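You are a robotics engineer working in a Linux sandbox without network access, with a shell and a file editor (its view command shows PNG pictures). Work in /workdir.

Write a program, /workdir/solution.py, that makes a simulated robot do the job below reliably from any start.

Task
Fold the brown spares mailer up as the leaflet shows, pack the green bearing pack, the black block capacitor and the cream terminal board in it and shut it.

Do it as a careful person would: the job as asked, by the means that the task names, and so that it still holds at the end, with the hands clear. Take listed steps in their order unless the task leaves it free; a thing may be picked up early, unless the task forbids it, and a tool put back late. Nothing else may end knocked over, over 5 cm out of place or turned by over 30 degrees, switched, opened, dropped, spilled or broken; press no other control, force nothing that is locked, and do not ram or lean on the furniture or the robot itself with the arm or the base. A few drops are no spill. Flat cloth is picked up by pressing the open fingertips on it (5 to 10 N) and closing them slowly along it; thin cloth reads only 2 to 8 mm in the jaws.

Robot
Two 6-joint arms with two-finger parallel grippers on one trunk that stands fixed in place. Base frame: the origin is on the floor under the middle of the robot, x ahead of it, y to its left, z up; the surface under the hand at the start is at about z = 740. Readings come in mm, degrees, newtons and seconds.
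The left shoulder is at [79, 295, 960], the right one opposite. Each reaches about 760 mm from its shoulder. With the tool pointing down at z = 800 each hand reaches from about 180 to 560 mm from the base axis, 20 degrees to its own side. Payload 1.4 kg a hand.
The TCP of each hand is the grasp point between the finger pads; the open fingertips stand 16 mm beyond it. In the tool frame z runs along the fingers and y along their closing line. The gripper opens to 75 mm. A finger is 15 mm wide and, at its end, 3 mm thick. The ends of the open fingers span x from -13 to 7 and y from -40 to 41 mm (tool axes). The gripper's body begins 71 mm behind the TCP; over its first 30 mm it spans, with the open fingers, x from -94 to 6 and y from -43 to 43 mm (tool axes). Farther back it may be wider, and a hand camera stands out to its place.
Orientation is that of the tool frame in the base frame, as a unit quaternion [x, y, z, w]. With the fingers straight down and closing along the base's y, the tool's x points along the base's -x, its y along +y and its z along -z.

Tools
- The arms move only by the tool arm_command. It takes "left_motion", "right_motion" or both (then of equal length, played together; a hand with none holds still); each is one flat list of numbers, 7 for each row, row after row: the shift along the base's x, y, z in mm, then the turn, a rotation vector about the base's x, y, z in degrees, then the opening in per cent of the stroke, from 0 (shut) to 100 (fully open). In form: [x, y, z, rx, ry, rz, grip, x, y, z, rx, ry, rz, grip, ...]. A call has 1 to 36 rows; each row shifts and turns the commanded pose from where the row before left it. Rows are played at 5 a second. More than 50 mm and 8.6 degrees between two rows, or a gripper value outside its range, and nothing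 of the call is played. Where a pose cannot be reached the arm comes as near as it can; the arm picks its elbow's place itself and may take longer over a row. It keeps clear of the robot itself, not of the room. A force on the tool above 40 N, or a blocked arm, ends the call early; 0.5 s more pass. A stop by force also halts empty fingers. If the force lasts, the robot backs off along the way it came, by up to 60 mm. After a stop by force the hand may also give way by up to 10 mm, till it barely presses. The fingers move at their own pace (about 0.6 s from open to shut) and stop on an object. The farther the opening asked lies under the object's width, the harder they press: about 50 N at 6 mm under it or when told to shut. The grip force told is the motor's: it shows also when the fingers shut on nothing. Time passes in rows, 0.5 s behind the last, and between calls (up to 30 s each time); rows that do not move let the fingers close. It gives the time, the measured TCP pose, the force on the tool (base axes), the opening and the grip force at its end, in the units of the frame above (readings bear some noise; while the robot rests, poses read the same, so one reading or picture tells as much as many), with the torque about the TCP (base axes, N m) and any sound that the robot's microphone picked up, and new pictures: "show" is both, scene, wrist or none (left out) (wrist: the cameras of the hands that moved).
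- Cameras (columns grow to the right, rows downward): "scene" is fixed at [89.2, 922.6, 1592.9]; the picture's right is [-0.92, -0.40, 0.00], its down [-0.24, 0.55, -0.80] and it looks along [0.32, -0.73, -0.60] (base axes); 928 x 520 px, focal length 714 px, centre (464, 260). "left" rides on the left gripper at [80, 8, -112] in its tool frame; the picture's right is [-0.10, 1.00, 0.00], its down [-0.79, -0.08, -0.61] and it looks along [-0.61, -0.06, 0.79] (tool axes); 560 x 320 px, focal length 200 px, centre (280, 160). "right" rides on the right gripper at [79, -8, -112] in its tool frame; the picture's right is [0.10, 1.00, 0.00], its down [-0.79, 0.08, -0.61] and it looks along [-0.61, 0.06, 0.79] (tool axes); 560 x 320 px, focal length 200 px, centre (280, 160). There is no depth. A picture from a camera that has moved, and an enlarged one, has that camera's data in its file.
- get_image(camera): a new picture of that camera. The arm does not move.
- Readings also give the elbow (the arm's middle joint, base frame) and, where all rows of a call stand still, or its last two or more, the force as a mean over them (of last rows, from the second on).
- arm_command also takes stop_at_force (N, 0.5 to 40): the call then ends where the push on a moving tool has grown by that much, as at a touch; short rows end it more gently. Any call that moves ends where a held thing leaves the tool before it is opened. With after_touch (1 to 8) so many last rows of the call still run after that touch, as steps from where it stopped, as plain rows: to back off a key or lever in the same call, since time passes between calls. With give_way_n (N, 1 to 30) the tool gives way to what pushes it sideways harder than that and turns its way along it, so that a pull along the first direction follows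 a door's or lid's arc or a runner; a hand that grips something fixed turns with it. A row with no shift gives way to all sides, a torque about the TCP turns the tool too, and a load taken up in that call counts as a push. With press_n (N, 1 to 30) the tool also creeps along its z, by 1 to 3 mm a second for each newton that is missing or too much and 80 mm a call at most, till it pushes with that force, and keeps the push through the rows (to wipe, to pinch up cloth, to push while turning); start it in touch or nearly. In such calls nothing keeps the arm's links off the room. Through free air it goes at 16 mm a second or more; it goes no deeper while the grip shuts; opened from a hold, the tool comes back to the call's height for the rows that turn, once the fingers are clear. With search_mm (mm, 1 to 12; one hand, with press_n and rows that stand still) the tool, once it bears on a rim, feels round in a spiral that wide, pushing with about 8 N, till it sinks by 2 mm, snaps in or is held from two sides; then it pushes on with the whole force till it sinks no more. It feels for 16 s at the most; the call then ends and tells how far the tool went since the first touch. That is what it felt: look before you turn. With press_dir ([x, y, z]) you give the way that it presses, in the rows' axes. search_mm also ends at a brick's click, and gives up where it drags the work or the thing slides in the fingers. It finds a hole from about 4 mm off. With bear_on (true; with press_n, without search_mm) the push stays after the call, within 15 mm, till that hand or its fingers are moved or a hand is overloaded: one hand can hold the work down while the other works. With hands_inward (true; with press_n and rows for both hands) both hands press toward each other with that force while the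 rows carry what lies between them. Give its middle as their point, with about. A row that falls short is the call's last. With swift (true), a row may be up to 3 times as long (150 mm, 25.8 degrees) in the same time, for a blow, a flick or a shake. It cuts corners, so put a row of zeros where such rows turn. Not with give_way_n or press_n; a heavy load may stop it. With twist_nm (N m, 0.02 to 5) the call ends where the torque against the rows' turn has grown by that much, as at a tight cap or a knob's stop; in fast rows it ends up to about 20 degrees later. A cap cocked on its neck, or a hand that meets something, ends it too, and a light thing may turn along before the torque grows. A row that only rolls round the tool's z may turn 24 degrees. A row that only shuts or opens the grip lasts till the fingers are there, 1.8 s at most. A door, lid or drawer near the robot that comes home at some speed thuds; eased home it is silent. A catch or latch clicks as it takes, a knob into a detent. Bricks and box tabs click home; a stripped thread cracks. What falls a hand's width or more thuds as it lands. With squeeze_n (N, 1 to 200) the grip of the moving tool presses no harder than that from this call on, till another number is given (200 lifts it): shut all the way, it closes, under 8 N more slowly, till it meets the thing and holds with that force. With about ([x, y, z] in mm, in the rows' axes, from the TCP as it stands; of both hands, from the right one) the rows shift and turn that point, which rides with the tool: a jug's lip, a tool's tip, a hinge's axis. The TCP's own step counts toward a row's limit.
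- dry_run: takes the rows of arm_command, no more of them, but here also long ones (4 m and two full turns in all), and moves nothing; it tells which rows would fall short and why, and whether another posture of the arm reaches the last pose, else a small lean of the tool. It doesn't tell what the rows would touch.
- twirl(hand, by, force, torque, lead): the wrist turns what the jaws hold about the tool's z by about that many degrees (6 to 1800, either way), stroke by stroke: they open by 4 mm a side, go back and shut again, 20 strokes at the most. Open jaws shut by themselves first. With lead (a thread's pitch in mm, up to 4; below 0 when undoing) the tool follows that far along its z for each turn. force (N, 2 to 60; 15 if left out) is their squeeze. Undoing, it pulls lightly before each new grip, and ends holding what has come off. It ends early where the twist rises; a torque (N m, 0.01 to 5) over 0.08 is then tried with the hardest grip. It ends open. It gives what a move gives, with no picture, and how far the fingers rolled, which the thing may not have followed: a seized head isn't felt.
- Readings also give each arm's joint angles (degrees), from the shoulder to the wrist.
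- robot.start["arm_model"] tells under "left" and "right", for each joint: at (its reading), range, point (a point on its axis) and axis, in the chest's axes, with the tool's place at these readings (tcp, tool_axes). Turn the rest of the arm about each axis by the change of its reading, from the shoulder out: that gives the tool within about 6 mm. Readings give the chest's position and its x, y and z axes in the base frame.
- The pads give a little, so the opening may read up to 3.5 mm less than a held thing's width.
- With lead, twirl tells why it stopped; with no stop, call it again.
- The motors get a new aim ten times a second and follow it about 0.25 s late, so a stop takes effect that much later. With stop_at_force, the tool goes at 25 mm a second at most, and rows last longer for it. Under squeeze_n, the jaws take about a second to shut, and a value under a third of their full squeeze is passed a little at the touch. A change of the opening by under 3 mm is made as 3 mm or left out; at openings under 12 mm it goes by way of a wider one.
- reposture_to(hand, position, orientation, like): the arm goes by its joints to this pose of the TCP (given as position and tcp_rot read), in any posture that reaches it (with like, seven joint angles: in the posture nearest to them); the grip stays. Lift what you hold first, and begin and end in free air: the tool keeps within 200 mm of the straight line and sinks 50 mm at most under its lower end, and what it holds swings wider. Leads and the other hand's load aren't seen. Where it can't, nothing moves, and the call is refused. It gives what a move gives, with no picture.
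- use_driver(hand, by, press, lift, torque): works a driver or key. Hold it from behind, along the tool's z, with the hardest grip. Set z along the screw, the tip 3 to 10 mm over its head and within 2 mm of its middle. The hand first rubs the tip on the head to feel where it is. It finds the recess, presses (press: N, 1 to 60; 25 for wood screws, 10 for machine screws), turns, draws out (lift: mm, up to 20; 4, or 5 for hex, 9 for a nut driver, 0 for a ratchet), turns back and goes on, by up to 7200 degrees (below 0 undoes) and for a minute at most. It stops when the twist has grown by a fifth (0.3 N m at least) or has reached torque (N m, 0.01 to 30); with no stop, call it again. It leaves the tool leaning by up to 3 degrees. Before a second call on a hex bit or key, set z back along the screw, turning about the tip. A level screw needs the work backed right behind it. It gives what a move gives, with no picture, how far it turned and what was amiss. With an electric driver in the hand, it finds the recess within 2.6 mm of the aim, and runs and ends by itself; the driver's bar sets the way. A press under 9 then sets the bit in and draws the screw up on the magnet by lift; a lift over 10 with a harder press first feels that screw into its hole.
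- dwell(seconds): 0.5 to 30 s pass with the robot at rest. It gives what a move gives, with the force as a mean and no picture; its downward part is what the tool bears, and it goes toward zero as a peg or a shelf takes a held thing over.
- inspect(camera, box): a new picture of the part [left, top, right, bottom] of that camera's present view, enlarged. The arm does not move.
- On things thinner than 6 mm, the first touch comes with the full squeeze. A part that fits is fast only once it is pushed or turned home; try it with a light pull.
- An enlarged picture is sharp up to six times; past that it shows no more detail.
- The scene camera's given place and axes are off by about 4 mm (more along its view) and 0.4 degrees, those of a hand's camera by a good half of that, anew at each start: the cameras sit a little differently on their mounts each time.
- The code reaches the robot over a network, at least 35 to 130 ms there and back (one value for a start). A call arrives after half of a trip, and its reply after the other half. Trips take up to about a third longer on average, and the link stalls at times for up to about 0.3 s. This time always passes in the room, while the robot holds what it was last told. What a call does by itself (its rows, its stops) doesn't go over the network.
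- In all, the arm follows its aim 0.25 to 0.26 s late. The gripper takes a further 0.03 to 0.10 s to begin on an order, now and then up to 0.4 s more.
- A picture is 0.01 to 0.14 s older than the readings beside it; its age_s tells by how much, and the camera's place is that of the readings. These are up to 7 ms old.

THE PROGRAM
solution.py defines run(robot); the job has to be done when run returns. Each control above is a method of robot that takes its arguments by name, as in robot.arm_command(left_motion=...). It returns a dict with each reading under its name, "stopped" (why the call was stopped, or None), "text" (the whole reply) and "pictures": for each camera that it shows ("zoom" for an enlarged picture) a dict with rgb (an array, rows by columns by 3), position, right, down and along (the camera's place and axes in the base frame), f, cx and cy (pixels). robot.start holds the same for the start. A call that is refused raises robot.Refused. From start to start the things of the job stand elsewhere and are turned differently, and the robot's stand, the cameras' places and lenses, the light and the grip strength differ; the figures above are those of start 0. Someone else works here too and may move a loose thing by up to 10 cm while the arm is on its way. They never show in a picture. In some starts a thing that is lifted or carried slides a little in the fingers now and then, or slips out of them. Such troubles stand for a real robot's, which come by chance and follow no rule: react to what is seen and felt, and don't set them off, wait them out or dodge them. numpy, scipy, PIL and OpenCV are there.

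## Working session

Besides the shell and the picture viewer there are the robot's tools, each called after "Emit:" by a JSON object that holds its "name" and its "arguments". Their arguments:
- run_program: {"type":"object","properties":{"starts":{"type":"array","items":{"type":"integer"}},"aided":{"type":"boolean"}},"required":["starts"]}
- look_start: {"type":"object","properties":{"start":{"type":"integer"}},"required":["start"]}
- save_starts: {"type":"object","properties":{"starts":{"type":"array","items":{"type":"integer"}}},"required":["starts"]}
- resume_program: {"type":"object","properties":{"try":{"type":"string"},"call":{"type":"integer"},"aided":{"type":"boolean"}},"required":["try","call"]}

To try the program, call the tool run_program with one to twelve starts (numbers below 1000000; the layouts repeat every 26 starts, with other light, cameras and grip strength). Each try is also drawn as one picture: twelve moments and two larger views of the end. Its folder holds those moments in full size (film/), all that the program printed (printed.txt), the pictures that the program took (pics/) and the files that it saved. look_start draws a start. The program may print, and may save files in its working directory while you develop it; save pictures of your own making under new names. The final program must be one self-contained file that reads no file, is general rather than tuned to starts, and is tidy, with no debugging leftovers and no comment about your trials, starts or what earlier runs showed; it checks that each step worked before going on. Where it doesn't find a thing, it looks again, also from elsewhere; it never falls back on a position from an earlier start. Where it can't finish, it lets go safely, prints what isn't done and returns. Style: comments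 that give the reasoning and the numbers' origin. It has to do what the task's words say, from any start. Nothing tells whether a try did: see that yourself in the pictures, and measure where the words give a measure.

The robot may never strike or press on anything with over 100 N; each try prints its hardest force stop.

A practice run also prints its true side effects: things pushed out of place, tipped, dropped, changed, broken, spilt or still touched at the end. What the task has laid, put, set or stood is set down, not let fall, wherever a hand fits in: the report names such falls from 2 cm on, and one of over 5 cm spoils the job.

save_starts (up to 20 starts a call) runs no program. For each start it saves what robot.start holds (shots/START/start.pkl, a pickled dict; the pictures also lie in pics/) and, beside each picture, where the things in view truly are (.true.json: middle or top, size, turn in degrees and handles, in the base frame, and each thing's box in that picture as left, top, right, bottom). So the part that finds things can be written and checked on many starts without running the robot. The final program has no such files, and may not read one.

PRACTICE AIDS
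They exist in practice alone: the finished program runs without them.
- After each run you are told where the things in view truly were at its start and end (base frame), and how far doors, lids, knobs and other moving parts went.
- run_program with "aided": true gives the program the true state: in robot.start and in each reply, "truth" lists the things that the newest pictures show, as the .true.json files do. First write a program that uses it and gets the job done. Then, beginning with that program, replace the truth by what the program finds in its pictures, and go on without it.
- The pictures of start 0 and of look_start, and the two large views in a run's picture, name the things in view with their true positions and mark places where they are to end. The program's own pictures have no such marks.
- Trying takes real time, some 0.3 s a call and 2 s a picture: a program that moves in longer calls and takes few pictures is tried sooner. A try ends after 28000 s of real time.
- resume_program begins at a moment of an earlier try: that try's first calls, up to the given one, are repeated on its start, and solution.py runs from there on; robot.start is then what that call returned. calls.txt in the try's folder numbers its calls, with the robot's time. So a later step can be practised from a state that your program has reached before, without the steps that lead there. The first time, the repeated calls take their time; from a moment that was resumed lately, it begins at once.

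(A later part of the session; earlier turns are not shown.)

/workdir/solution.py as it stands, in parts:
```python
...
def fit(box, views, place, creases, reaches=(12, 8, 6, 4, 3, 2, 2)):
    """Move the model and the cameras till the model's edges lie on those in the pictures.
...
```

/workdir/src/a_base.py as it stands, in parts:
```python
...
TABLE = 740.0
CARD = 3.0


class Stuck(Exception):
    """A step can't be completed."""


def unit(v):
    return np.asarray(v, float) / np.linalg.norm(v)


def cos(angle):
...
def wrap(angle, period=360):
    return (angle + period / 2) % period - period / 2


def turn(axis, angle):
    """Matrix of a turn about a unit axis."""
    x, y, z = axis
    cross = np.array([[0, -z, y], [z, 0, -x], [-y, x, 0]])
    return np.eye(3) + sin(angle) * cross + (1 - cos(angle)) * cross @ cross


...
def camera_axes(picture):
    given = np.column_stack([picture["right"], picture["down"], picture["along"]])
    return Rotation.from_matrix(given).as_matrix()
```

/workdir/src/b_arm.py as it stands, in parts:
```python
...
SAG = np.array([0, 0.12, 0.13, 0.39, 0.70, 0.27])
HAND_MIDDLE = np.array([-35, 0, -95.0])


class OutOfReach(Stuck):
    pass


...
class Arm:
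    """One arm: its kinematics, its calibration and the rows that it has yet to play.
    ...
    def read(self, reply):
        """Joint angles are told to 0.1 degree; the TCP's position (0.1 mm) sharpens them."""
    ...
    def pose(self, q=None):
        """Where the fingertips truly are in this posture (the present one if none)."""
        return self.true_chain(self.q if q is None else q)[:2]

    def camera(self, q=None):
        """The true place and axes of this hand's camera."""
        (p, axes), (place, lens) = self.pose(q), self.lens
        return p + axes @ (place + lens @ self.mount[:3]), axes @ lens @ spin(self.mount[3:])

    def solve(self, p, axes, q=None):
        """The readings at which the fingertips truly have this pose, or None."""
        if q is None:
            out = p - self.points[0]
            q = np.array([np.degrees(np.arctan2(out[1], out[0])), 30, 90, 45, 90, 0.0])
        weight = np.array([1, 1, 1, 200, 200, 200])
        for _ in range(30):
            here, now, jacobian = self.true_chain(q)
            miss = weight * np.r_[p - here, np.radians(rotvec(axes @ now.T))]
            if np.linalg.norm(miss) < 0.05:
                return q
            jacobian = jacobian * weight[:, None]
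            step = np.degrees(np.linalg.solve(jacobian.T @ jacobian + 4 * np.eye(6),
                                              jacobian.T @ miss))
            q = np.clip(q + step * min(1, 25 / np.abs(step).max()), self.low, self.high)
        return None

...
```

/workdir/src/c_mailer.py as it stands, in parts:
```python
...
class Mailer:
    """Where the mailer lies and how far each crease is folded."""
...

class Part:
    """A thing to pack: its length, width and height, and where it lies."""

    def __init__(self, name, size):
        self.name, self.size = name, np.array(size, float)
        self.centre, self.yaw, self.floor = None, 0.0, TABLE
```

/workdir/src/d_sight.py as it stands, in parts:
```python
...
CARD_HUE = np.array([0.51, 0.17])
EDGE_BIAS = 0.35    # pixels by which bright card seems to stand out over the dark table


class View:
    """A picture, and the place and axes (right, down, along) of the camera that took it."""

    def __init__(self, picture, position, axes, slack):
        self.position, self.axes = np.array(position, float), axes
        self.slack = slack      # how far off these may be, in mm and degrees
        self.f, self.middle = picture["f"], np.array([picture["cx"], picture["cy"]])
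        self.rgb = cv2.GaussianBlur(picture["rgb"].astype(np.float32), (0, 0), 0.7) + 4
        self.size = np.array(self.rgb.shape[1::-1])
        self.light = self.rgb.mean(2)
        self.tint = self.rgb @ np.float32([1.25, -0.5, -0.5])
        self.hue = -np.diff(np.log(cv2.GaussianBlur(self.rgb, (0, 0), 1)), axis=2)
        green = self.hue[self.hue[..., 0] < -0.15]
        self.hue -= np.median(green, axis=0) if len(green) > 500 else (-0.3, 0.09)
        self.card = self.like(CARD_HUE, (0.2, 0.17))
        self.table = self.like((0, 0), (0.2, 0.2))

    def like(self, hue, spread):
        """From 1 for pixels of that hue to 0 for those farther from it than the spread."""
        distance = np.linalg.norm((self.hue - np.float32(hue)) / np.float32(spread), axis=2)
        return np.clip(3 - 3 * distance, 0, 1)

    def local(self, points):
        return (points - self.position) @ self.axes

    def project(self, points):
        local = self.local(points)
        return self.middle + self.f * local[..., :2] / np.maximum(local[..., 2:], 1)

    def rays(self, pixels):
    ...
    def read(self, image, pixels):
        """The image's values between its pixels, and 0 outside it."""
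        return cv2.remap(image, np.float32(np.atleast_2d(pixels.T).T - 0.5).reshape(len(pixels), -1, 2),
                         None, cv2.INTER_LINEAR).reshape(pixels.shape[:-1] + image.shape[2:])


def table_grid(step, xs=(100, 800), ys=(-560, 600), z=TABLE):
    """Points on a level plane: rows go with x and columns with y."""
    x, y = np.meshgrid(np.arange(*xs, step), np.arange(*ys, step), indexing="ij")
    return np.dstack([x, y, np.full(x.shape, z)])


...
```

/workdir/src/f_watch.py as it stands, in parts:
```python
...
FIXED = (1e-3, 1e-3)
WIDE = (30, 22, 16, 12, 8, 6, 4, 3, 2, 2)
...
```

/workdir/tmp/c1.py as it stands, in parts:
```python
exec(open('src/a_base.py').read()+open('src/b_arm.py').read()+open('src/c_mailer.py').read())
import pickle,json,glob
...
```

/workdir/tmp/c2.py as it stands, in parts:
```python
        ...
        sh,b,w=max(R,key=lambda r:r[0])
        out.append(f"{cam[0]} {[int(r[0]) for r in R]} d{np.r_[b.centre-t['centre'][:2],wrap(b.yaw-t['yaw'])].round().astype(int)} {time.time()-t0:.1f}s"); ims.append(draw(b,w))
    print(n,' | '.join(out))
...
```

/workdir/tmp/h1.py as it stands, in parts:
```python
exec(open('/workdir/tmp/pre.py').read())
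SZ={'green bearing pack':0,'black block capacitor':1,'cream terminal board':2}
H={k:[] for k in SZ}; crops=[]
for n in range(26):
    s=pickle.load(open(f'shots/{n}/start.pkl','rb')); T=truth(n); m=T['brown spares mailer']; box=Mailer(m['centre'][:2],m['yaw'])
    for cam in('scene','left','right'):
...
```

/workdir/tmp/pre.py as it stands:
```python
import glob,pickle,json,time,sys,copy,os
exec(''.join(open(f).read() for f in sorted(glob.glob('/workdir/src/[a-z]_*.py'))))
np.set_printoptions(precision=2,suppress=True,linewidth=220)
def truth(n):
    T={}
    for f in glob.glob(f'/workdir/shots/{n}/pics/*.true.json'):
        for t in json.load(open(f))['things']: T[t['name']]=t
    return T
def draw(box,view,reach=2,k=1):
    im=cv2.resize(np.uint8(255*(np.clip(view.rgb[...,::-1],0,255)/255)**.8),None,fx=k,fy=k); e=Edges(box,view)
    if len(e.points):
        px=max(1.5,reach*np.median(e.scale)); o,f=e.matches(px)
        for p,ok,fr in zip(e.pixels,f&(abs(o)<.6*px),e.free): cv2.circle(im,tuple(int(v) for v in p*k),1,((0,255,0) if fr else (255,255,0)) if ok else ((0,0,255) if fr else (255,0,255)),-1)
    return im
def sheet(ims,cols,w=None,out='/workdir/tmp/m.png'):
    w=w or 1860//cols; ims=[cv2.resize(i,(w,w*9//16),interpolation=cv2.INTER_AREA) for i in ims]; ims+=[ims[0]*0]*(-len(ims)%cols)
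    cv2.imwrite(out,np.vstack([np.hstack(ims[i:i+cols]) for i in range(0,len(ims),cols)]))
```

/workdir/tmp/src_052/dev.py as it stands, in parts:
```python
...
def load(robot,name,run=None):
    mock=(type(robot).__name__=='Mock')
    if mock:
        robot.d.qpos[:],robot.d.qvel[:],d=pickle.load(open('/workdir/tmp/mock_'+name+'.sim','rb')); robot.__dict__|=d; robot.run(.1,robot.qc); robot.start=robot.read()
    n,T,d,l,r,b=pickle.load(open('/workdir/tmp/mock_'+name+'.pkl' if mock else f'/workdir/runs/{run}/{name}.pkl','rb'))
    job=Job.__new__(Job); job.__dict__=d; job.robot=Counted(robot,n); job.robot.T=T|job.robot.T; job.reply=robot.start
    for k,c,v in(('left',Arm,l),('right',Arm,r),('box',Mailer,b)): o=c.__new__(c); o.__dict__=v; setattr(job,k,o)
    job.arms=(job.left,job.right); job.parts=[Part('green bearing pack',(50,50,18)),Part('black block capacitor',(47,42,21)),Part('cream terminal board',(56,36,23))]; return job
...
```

View /workdir/tmp/m.png

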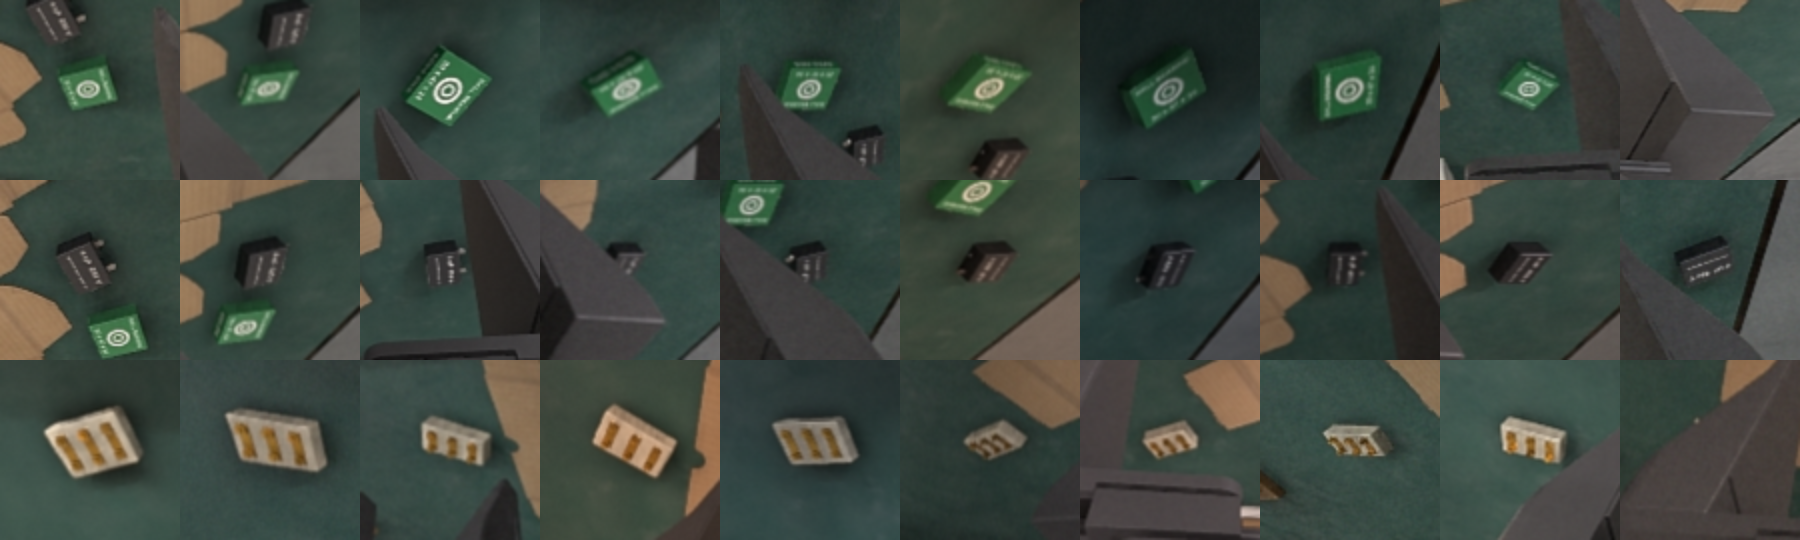

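```bash
cd /workdir; cat > tmp/h2.py <<'E'
exec(open('/workdir/tmp/pre.py').read())
V={}
for n in (18,0,3,6):
    D=pickle.load(open(f'runs/053_start{n}/D.pkl','rb')); T=truth(n); m=T['brown spares mailer']; box=Mailer(m['centre'][:2],m['yaw']); V[n]=[]
    for r in D['log']+D['hold']:
        for cam,pic in r['pictures'].items():
            a=Arm(D['start'],cam); a.offset,a.shift,a.mount=D['cal'][cam]; a.read(r)
            v=View(pic,*a.camera(),(15,2.5)); (k,),_=fit(box,[v],FIXED,{},WIDE)
            if k>90: V[n].append((cam,{x:pic[x] for x in('rgb','f','cx','cy')},v.position,v.axes))
pickle.dump(V,open('tmp/V.pkl','wb'))
E
OMP_NUM_THREADS=1 timeout 500 python3 tmp/h2.py; cat > tmp/h3.py <<'E'
exec(open('/workdir/tmp/pre.py').read())
V=pickle.load(open('tmp/V.pkl','rb')); rows=[]
for name in('black block capacitor','cream terminal board'):
    C=[]
    for n,L in V.items():
        t=truth(n)[name]
        for cam,pic,p,ax in L:
            v=View(pic,p,ax,(1,1)); c=np.array(t['centre']); px=v.project(c); d=v.local(c)[2]
            if d>30 and (np.abs(px-v.size/2)<v.size/2-35).all() and px[1]<190: C.append((d,n,v,t,pic))
    C.sort(key=lambda c:c[0]); ims=[]
    for d,n,v,t,pic in C[:12]:
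        c=np.array(t['centre']); px=v.project(c); w=int(110*v.f/d); k=300/w
        im=cv2.resize(cv2.getRectSubPix(pic['rgb'][...,::-1].copy(),(w,w),tuple(map(float,px-.5))),(300,300),interpolation=cv2.INTER_CUBIC); im=np.uint8(255*(im/255)**.7)
        P=np.array([(x,y,z) for z in(-.5,.5) for x,y in((-.5,-.5),(.5,-.5),(.5,.5),(-.5,.5))])*t['size']@turn(Z,t['yaw']).T+c
        q=np.int32((v.project(P)-px)*k+150)
        cv2.polylines(im,[q[:4]],True,(255,255,0),1); cv2.polylines(im,[q[4:]],True,(0,255,255),1); cv2.circle(im,tuple(map(int,q[6])),4,(0,0,255),-1); cv2.circle(im,tuple(map(int,q[5])),4,(255,0,0),-1)
        cv2.putText(im,f'{n} {d:.0f}',(3,15),0,.5,(255,255,255)); ims.append(im)
    ims+=[ims[0]*0]*12; rows+=[np.hstack(ims[:6]),np.hstack(ims[6:12])]
cv2.imwrite('tmp/m.png',np.vstack(rows))
E
OMP_NUM_THREADS=1 timeout 500 python3 tmp/h3.py
```

```text
(no output)
```

View /workdir/tmp/m.png

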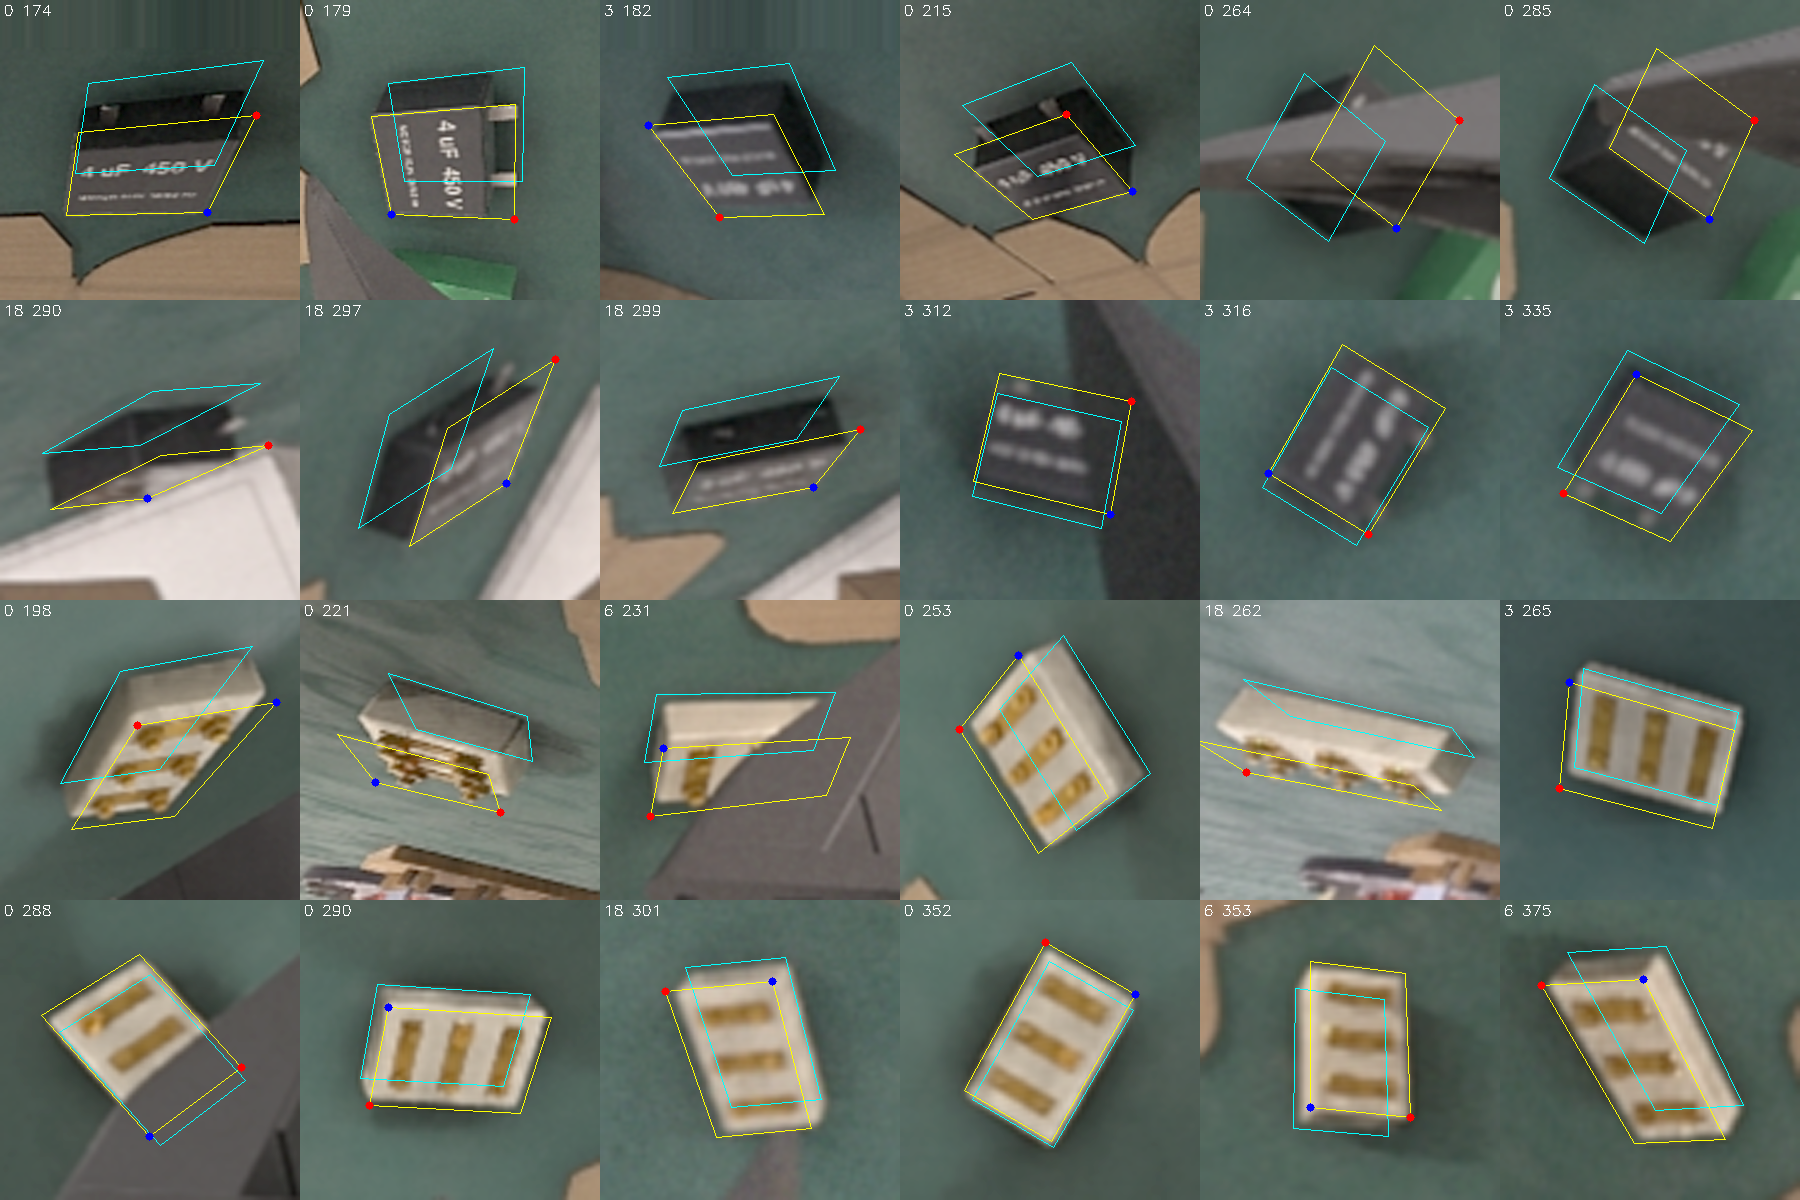

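```bash
cd /workdir; python3 - <<'E'
s=open('src/c_mailer.py').read()
a=s.index('class Part:')
s=s[:a]+'''def corners(size, x=0, y=0, z=0):
    """Those of a cuboid of this size, with the middle of its underside at x, y, z."""
    return np.array([(i, j, k) for i in (-0.5, 0.5) for j in (-0.5, 0.5) for k in (0, 1)]) * size + [x, y, z]


class Part:
    """A thing to pack: its length, width and height, the cuboids that it is made of, its hues and
    where it lies."""

    def __init__(self, name, size, solids, hues):
        self.name, self.size, self.solids, self.hues = name, np.array(size, float), solids, hues
        self.centre, self.yaw, self.floor = None, 0.0, TABLE


def the_parts():
    """Sizes and hues were measured on pictures. Two lugs stand out of the capacitor's side, and the
    board's brass studs, too thin to count, stand 10 mm over its slab."""
    lugs = [corners((5, 9, 2), x, 16.5, 12) for x in (-14, 14)]
    return [Part("green bearing pack", (50, 50, 18), [corners((50, 50, 18))], [GREEN]),
            Part("black block capacitor", (47, 42, 21), [corners((47, 33, 21), y=-4.5), *lugs], [GREY]),
            Part("cream terminal board", (56, 36, 23), [corners((56, 36, 13))], [CREAM, BRASS])]
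'''
open('src/c_mailer.py','w').write(s)
s=open('src/a_base.py').read()
s=s.replace('''CARD = 3.0
''','''CARD = 3.0

# Hues as (log red/green, log green/blue), less the table's, which takes out a camera's colour cast,
# and how far pixels of that hue scatter about it.
BARE = (0, 0), (0.2, 0.2)
BROWN = (0.51, 0.17), (0.2, 0.17)
GREEN = (-0.15, 0.27), (0.4, 0.22)
GREY = (0.33, -0.08), (0.22, 0.15)
CREAM = (0.37, 0.04), (0.12, 0.1)
BRASS = (0.55, 0.65), (0.3, 0.45)
''')
open('src/a_base.py','w').write(s)
E
cat > tmp/h4.py <<'E'
exec(open('/workdir/tmp/pre.py').read())
V=pickle.load(open('tmp/V.pkl','rb'))
# hue scatter per class
im=np.zeros((700,900,3),np.uint8); col={0:(0,255,0),1:(255,0,255),2:(255,255,255),3:(0,140,255),4:(160,160,0)}
rng=np.random.default_rng(0); pts=[]
for n,L in V.items():
    T=truth(n); m=T['brown spares mailer']
    for cam in('left','right'):
        G=[]
        for c,pic,p,ax in L:
            if c!=cam: continue
            v=View(pic,p,ax,(1,1)); h=-np.diff(np.log(cv2.GaussianBlur(v.rgb,(0,0),1)),axis=2); G.append([*np.median(h[h[...,0]<-.15],0),np.median(v.light[v.table>.9]),np.median(v.light[v.card>.9])])
            for i,part in enumerate(the_parts()):
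                t=T[part.name]; s=part.solids[0]; g=(s.min(0)+np.ptp(s,axis=0)*np.c_[rng.uniform(.1,.9,(40,2)),rng.uniform(.6,1,40)])@turn(Z,t['yaw']).T+[*t['centre'][:2],t['foot_top_z'][0]]
                px=v.project(g)
                if v.local(g)[0,2]>50 and (np.abs(px-v.size/2)<v.size/2-3).all() and px[:,1].max()<150: pts+=[(i,*h) for h in v.read(v.hue,px)]
            for i,c0 in((3,[*m['centre'][:2],743]),(4,[520,-280,740]),(4,[400,330,740])):
                g=np.array(c0)+np.c_[rng.uniform(-50,50,(30,2)),np.zeros(30)]; px=v.project(g); ok=(v.local(g)[:,2]>50)&(np.abs(px-v.size/2)<v.size/2-3).all(1)&(px[:,1]<150)
                pts+=[(i,*h) for h in v.read(v.hue,px)[ok]]
        G=np.array(G); print(n,cam,G.mean(0),G.std(0))
rng.shuffle(pts)
for i,a,b in pts: cv2.circle(im,(int(400+a*600),int(500-b*600)),1,col[int(i)],-1)
for (c,s) in(BARE,BROWN,GREEN,GREY,CREAM,BRASS): cv2.ellipse(im,(int(400+c[0]*600),int(500-c[1]*600)),(int(s[0]*500),int(s[1]*500)),0,0,360,(0,0,255),1)
cv2.imwrite('tmp/m.png',im)
E
OMP_NUM_THREADS=1 timeout 500 python3 tmp/h4.py
```

```text
18 left [ -0.25   0.07  71.84 118.15] [0.03 0.01 8.25 9.48]
18 right [ -0.24   0.09  72.25 116.27] [ 0.03  0.   15.56  7.51]
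0 left [ -0.22   0.13  59.76 111.3 ] [ 0.02  0.    8.58 10.83]
0 right [ -0.23   0.11  67.62 113.07] [ 0.03  0.   11.79  6.76]
3 left [-0.28  0.05 61.36 81.75] [ 0.01  0.    5.3  15.18]
3 right [-0.32  0.03 55.99 72.78] [0.03 0.   4.48 9.42]
6 left [-0.23  0.2  53.86 94.68] [0.02 0.   3.77 8.15]
6 right [ -0.23   0.13  55.54 103.82] [0.02 0.   4.74 5.02]
```

View /workdir/tmp/m.png

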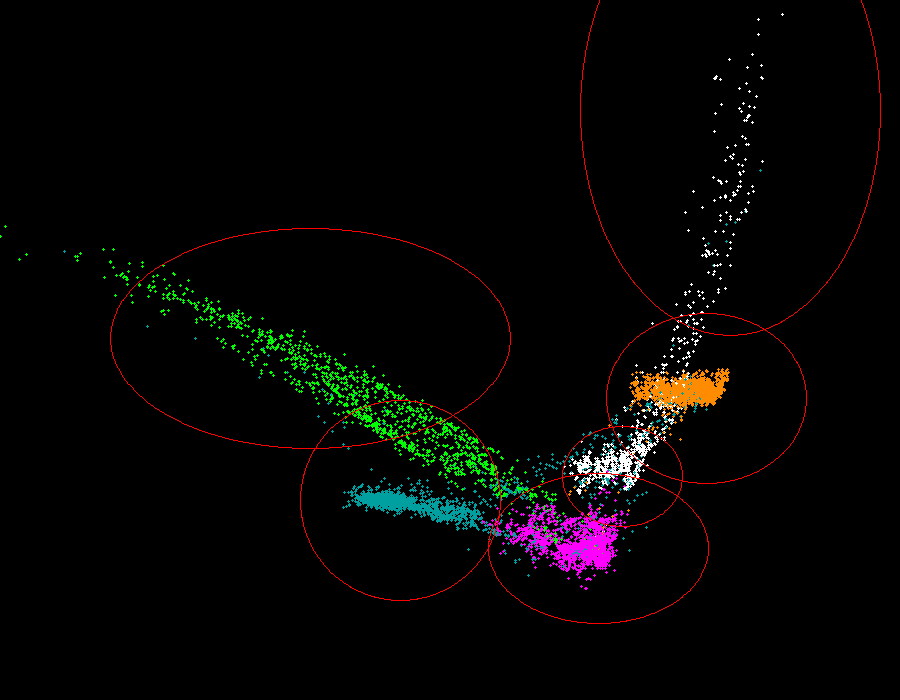

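```bash
cd /workdir; python3 - <<'E'
s=open('src/a_base.py').read()
a=s.index('BARE ='); b=s.index('\n\nclass Stuck')
s=s[:a]+'''BARE = (0.02, 0), (0.22, 0.11)
BROWN = (0.51, 0.17), (0.2, 0.17)
GREEN = (-0.3, 0.3), (0.4, 0.2)
PALE_GREEN = (0, 0.14), (0.22, 0.1)
GREY = (0.32, -0.08), (0.2, 0.11)
CREAM = (0.35, 0.05), (0.16, 0.1)
BRASS = (0.55, 0.65), (0.25, 0.45)
'''+s[b:]
open('src/a_base.py','w').write(s)
s=open('src/c_mailer.py').read()
s=s.replace('[GREEN])','[GREEN, PALE_GREEN])')
open('src/c_mailer.py','w').write(s)
s=open('src/d_sight.py').read()
a=s.index('# Hues as'); b=s.index('    def like(')
s=s[:a]+'''EDGE_BIAS = 0.35    # pixels by which bright card seems to stand out over the dark table


class View:
    """A picture, and the place and axes (right, down, along) of the camera that took it.

    `slack` is how far off these may be, in mm and degrees, and `cast` the table's hue in this
    camera. The `hidden` solids, each given by its corners, are blacked out.
    """

    def __init__(self, picture, position, axes, slack, cast=None, hidden=()):
        self.position, self.axes, self.slack = np.array(position, float), axes, slack
        self.f, self.middle = picture["f"], np.array([picture["cx"], picture["cy"]])
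        rgb = cv2.GaussianBlur(picture["rgb"].astype(np.float32), (0, 0), 0.7) + 4
        self.size = np.array(rgb.shape[1::-1])
        self.shown = np.ones(rgb.shape[:2], np.float32)
        for solid in hidden:
            cv2.fillConvexPoly(self.shown, cv2.convexHull(np.int32(self.project(solid))), 0)
        self.light = rgb.mean(2) * self.shown
        self.tint = rgb @ np.float32([1.25, -0.5, -0.5])
        hue = -np.diff(np.log(cv2.GaussianBlur(rgb, (0, 0), 1)), axis=2)
        self.cast = np.median(hue[hue[..., 0] < -0.15], axis=0) if cast is None else cast
        self.hue = hue - self.cast
        self.card, self.table = self.like(*BROWN), self.like(*BARE)

'''+s[b:]
s=s.replace("        return np.clip(3 - 3 * distance, 0, 1)\n","        return np.clip(3 - 3 * distance, 0, 1) * self.shown\n")
s=s.replace('''        return cv2.remap(image, np.float32(np.atleast_2d(pixels.T).T - 0.5).reshape(len(pixels), -1, 2),
                         None, cv2.INTER_LINEAR).reshape(pixels.shape[:-1] + image.shape[2:])
''','''        places = np.float32(pixels - 0.5).reshape(len(pixels), -1, 2)
        values = cv2.remap(image, places, None, cv2.INTER_LINEAR)
        return values.reshape(pixels.shape[:-1] + image.shape[2:])
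''')
s=s.replace('''        return self.middle + self.f * local[..., :2] / np.maximum(local[..., 2:], 1)
''','''        return self.middle + self.f * local[..., :2] / np.maximum(local[..., 2:], 1)
''')
s+='''

def part_evidence(part, view):
    """1 for pixels of the part's hues and -1 for card or table."""
    own = np.max([view.like(*hue) for hue in part.hues], axis=0)
    return own - np.maximum(view.card, view.table) * (1 - own)


def contrast(inside, margin):
    """A template that gives the mean inside a shape less the mean in a margin round it."""
    ring = cv2.dilate(inside, np.ones((2 * margin + 1,) * 2)) - inside
    return inside / inside.sum() - ring / ring.sum()


def part_candidates(part, views, count=3):
    """The likeliest places of a part: blobs of its hue and size, as many views agree."""
    step = 4
    grid = table_grid(step, z=TABLE + 12)
    radius = step * np.hypot(*np.mgrid[-13:14, -13:14])
    inside, ring = np.float32(radius < 18), np.float32((radius > 40) & (radius < 52))
    votes = 0
    for view in views:
        evidence = view.read(part_evidence(part, view), view.project(grid))
        votes += (np.maximum(cv2.filter2D(evidence, -1, inside / inside.sum()), 0)
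                  * np.maximum(cv2.filter2D(-evidence, -1, ring / ring.sum()), 0) ** 2)
    found = []
    for _ in range(count):
        column, row = cv2.minMaxLoc(votes)[3]
        found.append(grid[row, column, :2])
        cv2.circle(votes, (column, row), 12, 0, -1)
    return found


def match_part(part, views, guess, floor, reach=24):
    """Lay the part's outline, as each camera would see it, on the pictures near a guess. Gives the
    best score in any one view (2 for a perfect match, 0 for none), the centre and the yaw."""
    half, level = 56, floor + 10
    guess, yaws, scores = np.round(guess), np.arange(0, 360, 3), []
    grid = table_grid(1, *(guess[:, None] + [-half - reach, half + reach + 1]), level)
    for view in views:
        evidence = view.read(part_evidence(part, view), view.project(grid))
        if evidence[half:-half, half:-half].max() < 0.5:
            continue
        scores.append([])
        for yaw in yaws:
            inside = np.zeros((2 * half + 1,) * 2, np.float32)
            for solid in part.solids:
                rays = solid @ turn(Z, yaw).T + [*guess, floor] - view.position
                flat = (view.position + rays * (level - view.position[2]) / rays[:, 2:])[:, :2] - guess
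                cv2.fillConvexPoly(inside, cv2.convexHull(np.int32(16 * (flat[:, ::-1] + half))), 1, shift=4)
            scores[-1].append(cv2.matchTemplate(evidence, contrast(inside, 5), cv2.TM_CCORR))
    if not scores:
        return 0, guess, 0
    scores = np.array(scores)
    total = (np.maximum(scores, 0) ** 2).sum(0)
    best = np.unravel_index(total.argmax(), total.shape)
    return scores[(slice(None), *best)].max(), guess + best[1:] - reach, yaws[best[0]]
'''
open('src/d_sight.py','w').write(s)
s=open('src/b_arm.py').read()
s=s.replace('''class OutOfReach(Stuck):''','''# A finger's outline in the tool's axes, from its tip: its back edge (its straight edge is at x = 5),
# its thickness and z. Measured on pictures, like the gripper's body and the camera's cube.
FINGER = [(-8, 2.5, 0), (-33, 7, -31), (-61, 18, -59), (-95, 23, -69), (-95, 23, -80)]
BODY = np.array([(x, y, z) for x in (-97, 6) for y in (-43, 43) for z in (-117, -80)])
CAMERA = np.array([(x, y, z) for x in (70, 96) for y in (-20, 20) for z in (-147, -121)])


def fingers(gap, margin=0):
    return [np.array([(x, side * y, z + margin) for back, thick, z in FINGER for x in (back - margin, 5 + margin)
                      for y in (gap / 2 - margin, gap / 2 + thick + margin)]) for side in (-1, 1)]


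class OutOfReach(Stuck):''')
s=s.replace('''HAND_MIDDLE = np.array([-35, 0, -95.0])


''','''HAND_MIDDLE = np.array([-35, 0, -95.0])
''')
s=s.replace('''    def solve(self, p, axes, q=None):''','''    def hand(self):
        """The fingers and the gripper's body as they stand now, each by its corners."""
        p, axes = self.pose()
        return [p + solid @ axes.T for solid in (*fingers(self.opening, 1.5), BODY)]

    def solve(self, p, axes, q=None):''')
open('src/b_arm.py','w').write(s)
s=open('tmp/pre.py').read()
s=s.replace("cv2.resize(np.uint8(255*(np.clip(view.rgb[...,::-1],0,255)/255)**.8)","cv2.resize(np.uint8(255*(view.rgb[...,::-1]*(.5+.5*view.shown[...,None])/255)**.8)")
s+='''
_vi=View.__init__
def _vinit(self,picture,*a,**k): _vi(self,picture,*a,**k); self.rgb=picture['rgb']
View.__init__=_vinit
'''
open('tmp/pre.py','w').write(s)
E
cat > tmp/h5.py <<'E'
exec(open('/workdir/tmp/pre.py').read())
S={}; ims=[]
for n in range(26):
    s=pickle.load(open(f'shots/{n}/start.pkl','rb')); T=truth(n); m=T['brown spares mailer']; box=Mailer(m['centre'][:2],m['yaw']); views=[]
    for cam in('scene','left','right'):
        pic=s['pictures'][cam]; hid=()
        if cam!='scene':
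            a=Arm(s,cam); hid=a.hand()
        v=View(pic,pic['position'],camera_axes(pic),(6,.5) if cam=='scene' else (30,5),hidden=hid)
        k,w=max(((fit(box,[w:=copy.copy(v)],FIXED,{},WIDE)[0][0],w),),key=lambda x:x[0])
        if k>=90: views.append(w)
        if n<3: ims.append(draw(box,w))
    S[n]=views; line=f'{n} v{len(views)}'
    for part in the_parts():
        t=T[part.name]; t0=time.time()
        R=[match_part(part,views,c,TABLE) for c in part_candidates(part,views)]; R.sort(key=lambda r:-r[0]); sc,c,yaw=R[0]
        other=[r[0] for r in R if np.linalg.norm(r[1]-t['centre'][:2])>30]
        line+=f" | {sc:.2f}/{max(other,default=0):.2f} {c-t['centre'][:2]} {wrap(yaw-t['yaw'],[90,360,180][['g','b','c'].index(part.name[0])]):.0f}"
    print(line,f'{time.time()-t0:.1f}s')
pickle.dump(S,open('tmp/S.pkl','wb')); sheet(ims,3)
E
OMP_NUM_THREADS=1 timeout 550 python3 tmp/h5.py
```

```text
0 v3 | 0.91/0.00 [-2. -1.] 6 | 1.66/1.35 [-1.  0.] 2 | 1.20/0.65 [ 1. -1.] -1 1.3s
1 v3 | 1.19/0.23 [2. 1.] -5 | 1.23/0.79 [ 1. -9.] -179 | 1.44/0.57 [-1.  1.] -1 1.8s
2 v3 | 0.96/0.00 [5. 8.] 16 | 1.60/1.11 [ 1. 10.] -178 | 1.45/0.83 [1. 0.] -1 2.2s
3 v2 | 0.97/0.00 [ 0. -5.] -4 | 1.54/1.17 [2. 9.] 169 | 1.11/0.59 [-2.  2.] 3 1.8s
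4 v3 | 1.06/0.00 [ 3. -3.] -5 | 1.65/1.03 [2. 0.] 1 | 0.94/0.82 [-7.  8.] -68 2.7s
5 v3 | 0.99/0.26 [ 2. -2.] -7 | 1.32/0.94 [2. 2.] -2 | 1.03/0.57 [ 0. -1.] 0 2.5s
6 v3 | 0.86/0.00 [3. 3.] -7 | 1.69/1.05 [-1. -2.] -1 | 1.10/0.82 [-2.  6.] 5 1.6s
7 v3 | 1.31/0.00 [ 0. -1.] 1 | 1.63/1.08 [-3.  7.] -179 | 1.02/0.73 [-1.  1.] 2 2.2s
8 v3 | 1.17/0.00 [-2.  1.] -6 | 1.39/1.19 [1. 2.] -1 | 0.87/0.70 [ 2. 13.] -86 3.1s
9 v3 | 1.19/0.00 [2. 0.] 1 | 1.63/0.96 [ 3. -1.] -6 | 1.12/0.79 [-1.  2.] 1 2.2s
10 v3 | 1.18/0.00 [ 0. -1.] -1 | 1.62/1.19 [ 1. -2.] -4 | 1.24/0.70 [-2.  1.] 0 2.4s
11 v3 | 1.03/0.59 [6. 6.] 14 | 1.22/1.03 [ 1. -4.] -6 | 0.99/0.76 [-6.  9.] 64 1.6s
12 v3 | 1.27/0.00 [ 0. -2.] 2 | 1.63/1.07 [-1. -3.] -6 | 0.91/0.75 [-6.  6.] 64 1.6s
13 v3 | 1.00/0.00 [6. 5.] 7 | 1.53/0.78 [4. 1.] 3 | 1.33/0.55 [-3.  2.] -2 1.6s
14 v3 | 1.33/0.00 [ 1. -4.] -3 | 1.54/1.22 [ 1. -3.] -6 | 0.77/0.74 [-3.  1.] 0 1.3s
15 v3 | 1.31/0.00 [2. 0.] -1 | 1.46/1.07 [-1.  1.] 1 | 1.09/0.84 [2. 2.] 0 1.6s
16 v3 | 0.85/0.00 [ 6. -8.] 14 | 1.61/1.20 [-1. -1.] -1 | 0.93/0.77 [-1.  3.] 8 1.3s
17 v2 | 0.74/0.00 [12.  0.] -10 | 1.04/1.04 [ 327. -111.] 11 | 1.41/0.65 [2. 2.] 0 1.0s
18 v3 | 0.91/0.00 [-1. 14.] 22 | 1.63/1.05 [1. 5.] -4 | 1.43/0.60 [0. 3.] -1 1.2s
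19 v3 | 0.96/0.22 [5. 2.] -1 | 1.34/1.07 [ 0. -1.] 2 | 1.17/0.60 [-1.  1.] -3 1.4s
20 v3 | 1.19/0.00 [ 0. -1.] -2 | 1.39/1.02 [ 1. -1.] -4 | 1.42/0.61 [2. 2.] 0 1.3s
21 v3 | 1.00/0.00 [ 1. -3.] 8 | 1.56/1.22 [ 1. -2.] -1 | 0.97/0.72 [-10.   8.] 67 1.4s
22 v3 | 1.08/0.00 [0. 3.] 1 | 1.70/1.01 [-2. -2.] 1 | 1.20/0.80 [-2.  2.] 0 1.5s
23 v3 | 0.97/0.00 [-1.  4.] -3 | 1.41/1.02 [ 2. -2.] -3 | 1.36/0.76 [1. 1.] -2 1.4s
24 v3 | 0.95/0.00 [4. 9.] -15 | 1.70/1.11 [-1.  0.] 0 | 1.01/0.74 [-7.  7.] 70 1.3s
25 v3 | 1.12/0.00 [ 2. -1.] -3 | 1.69/1.11 [ 2. -1.] -3 | 1.21/0.70 [0. 1.] 2 1.4s
```

View /workdir/tmp/m.png

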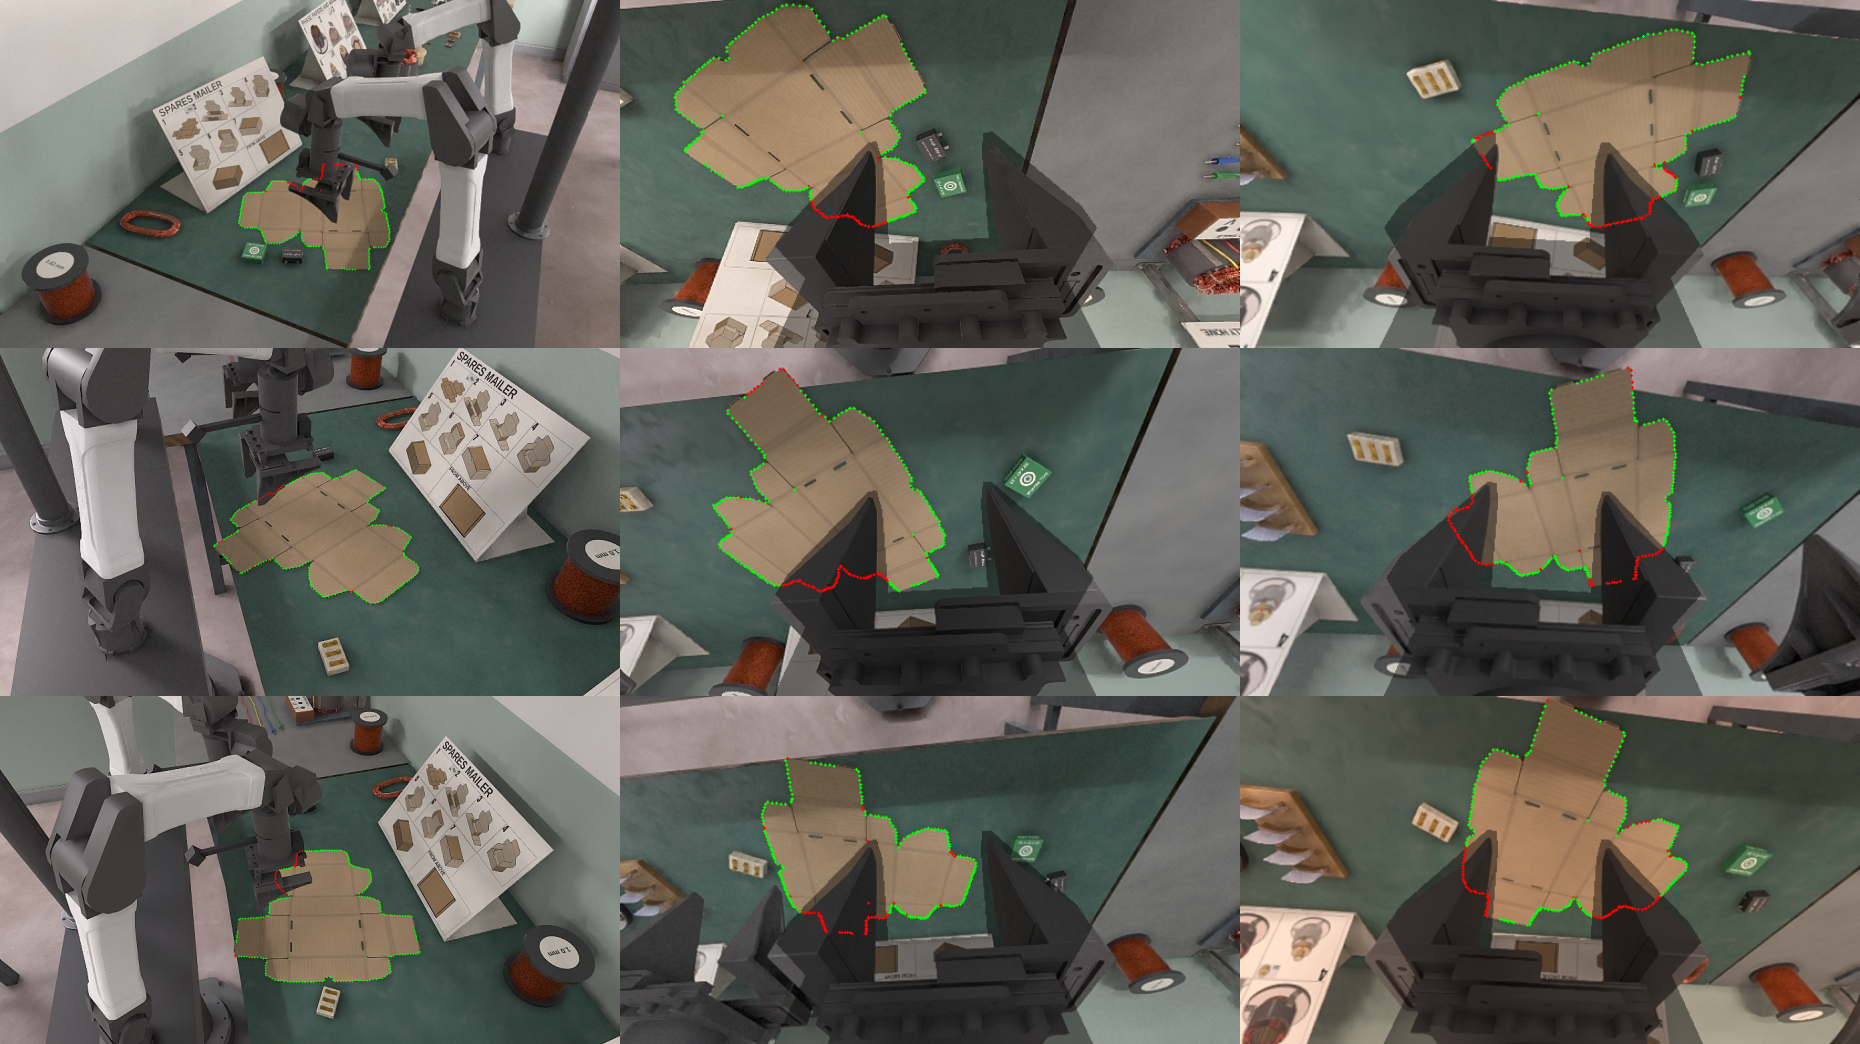

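```bash
cd /workdir; cat > tmp/h6.py <<'E'
exec(open('/workdir/tmp/pre.py').read())
S=pickle.load(open('tmp/S.pkl','rb')); rows=[]
for n,i in ((18,0),(24,0),(16,0),(4,2),(8,2),(21,2),(2,1)):
    part=the_parts()[i]; t=truth(n)[part.name]; g=table_grid(.5,*(np.array(t['centre'][:2])[:,None]+[-50,50]),750); r=[]
    for v in S[n]:
        px=v.project(g); e=v.read(part_evidence(part,v),px); r+=[np.uint8(255*(v.read(v.rgb,px)[...,::-1]/255)**.7),np.dstack([np.uint8(127+127*e)]*3),np.uint8(np.clip(v.read(v.hue,px)[...,[1,1,0]]*[600,600,300]+100,0,255))]
    rows.append(np.hstack((r+[r[0]*0]*9)[:9]))
cv2.imwrite('tmp/m.png',np.vstack(rows))
E
OMP_NUM_THREADS=1 timeout 550 python3 tmp/h6.py
```

```text
(no output)
```

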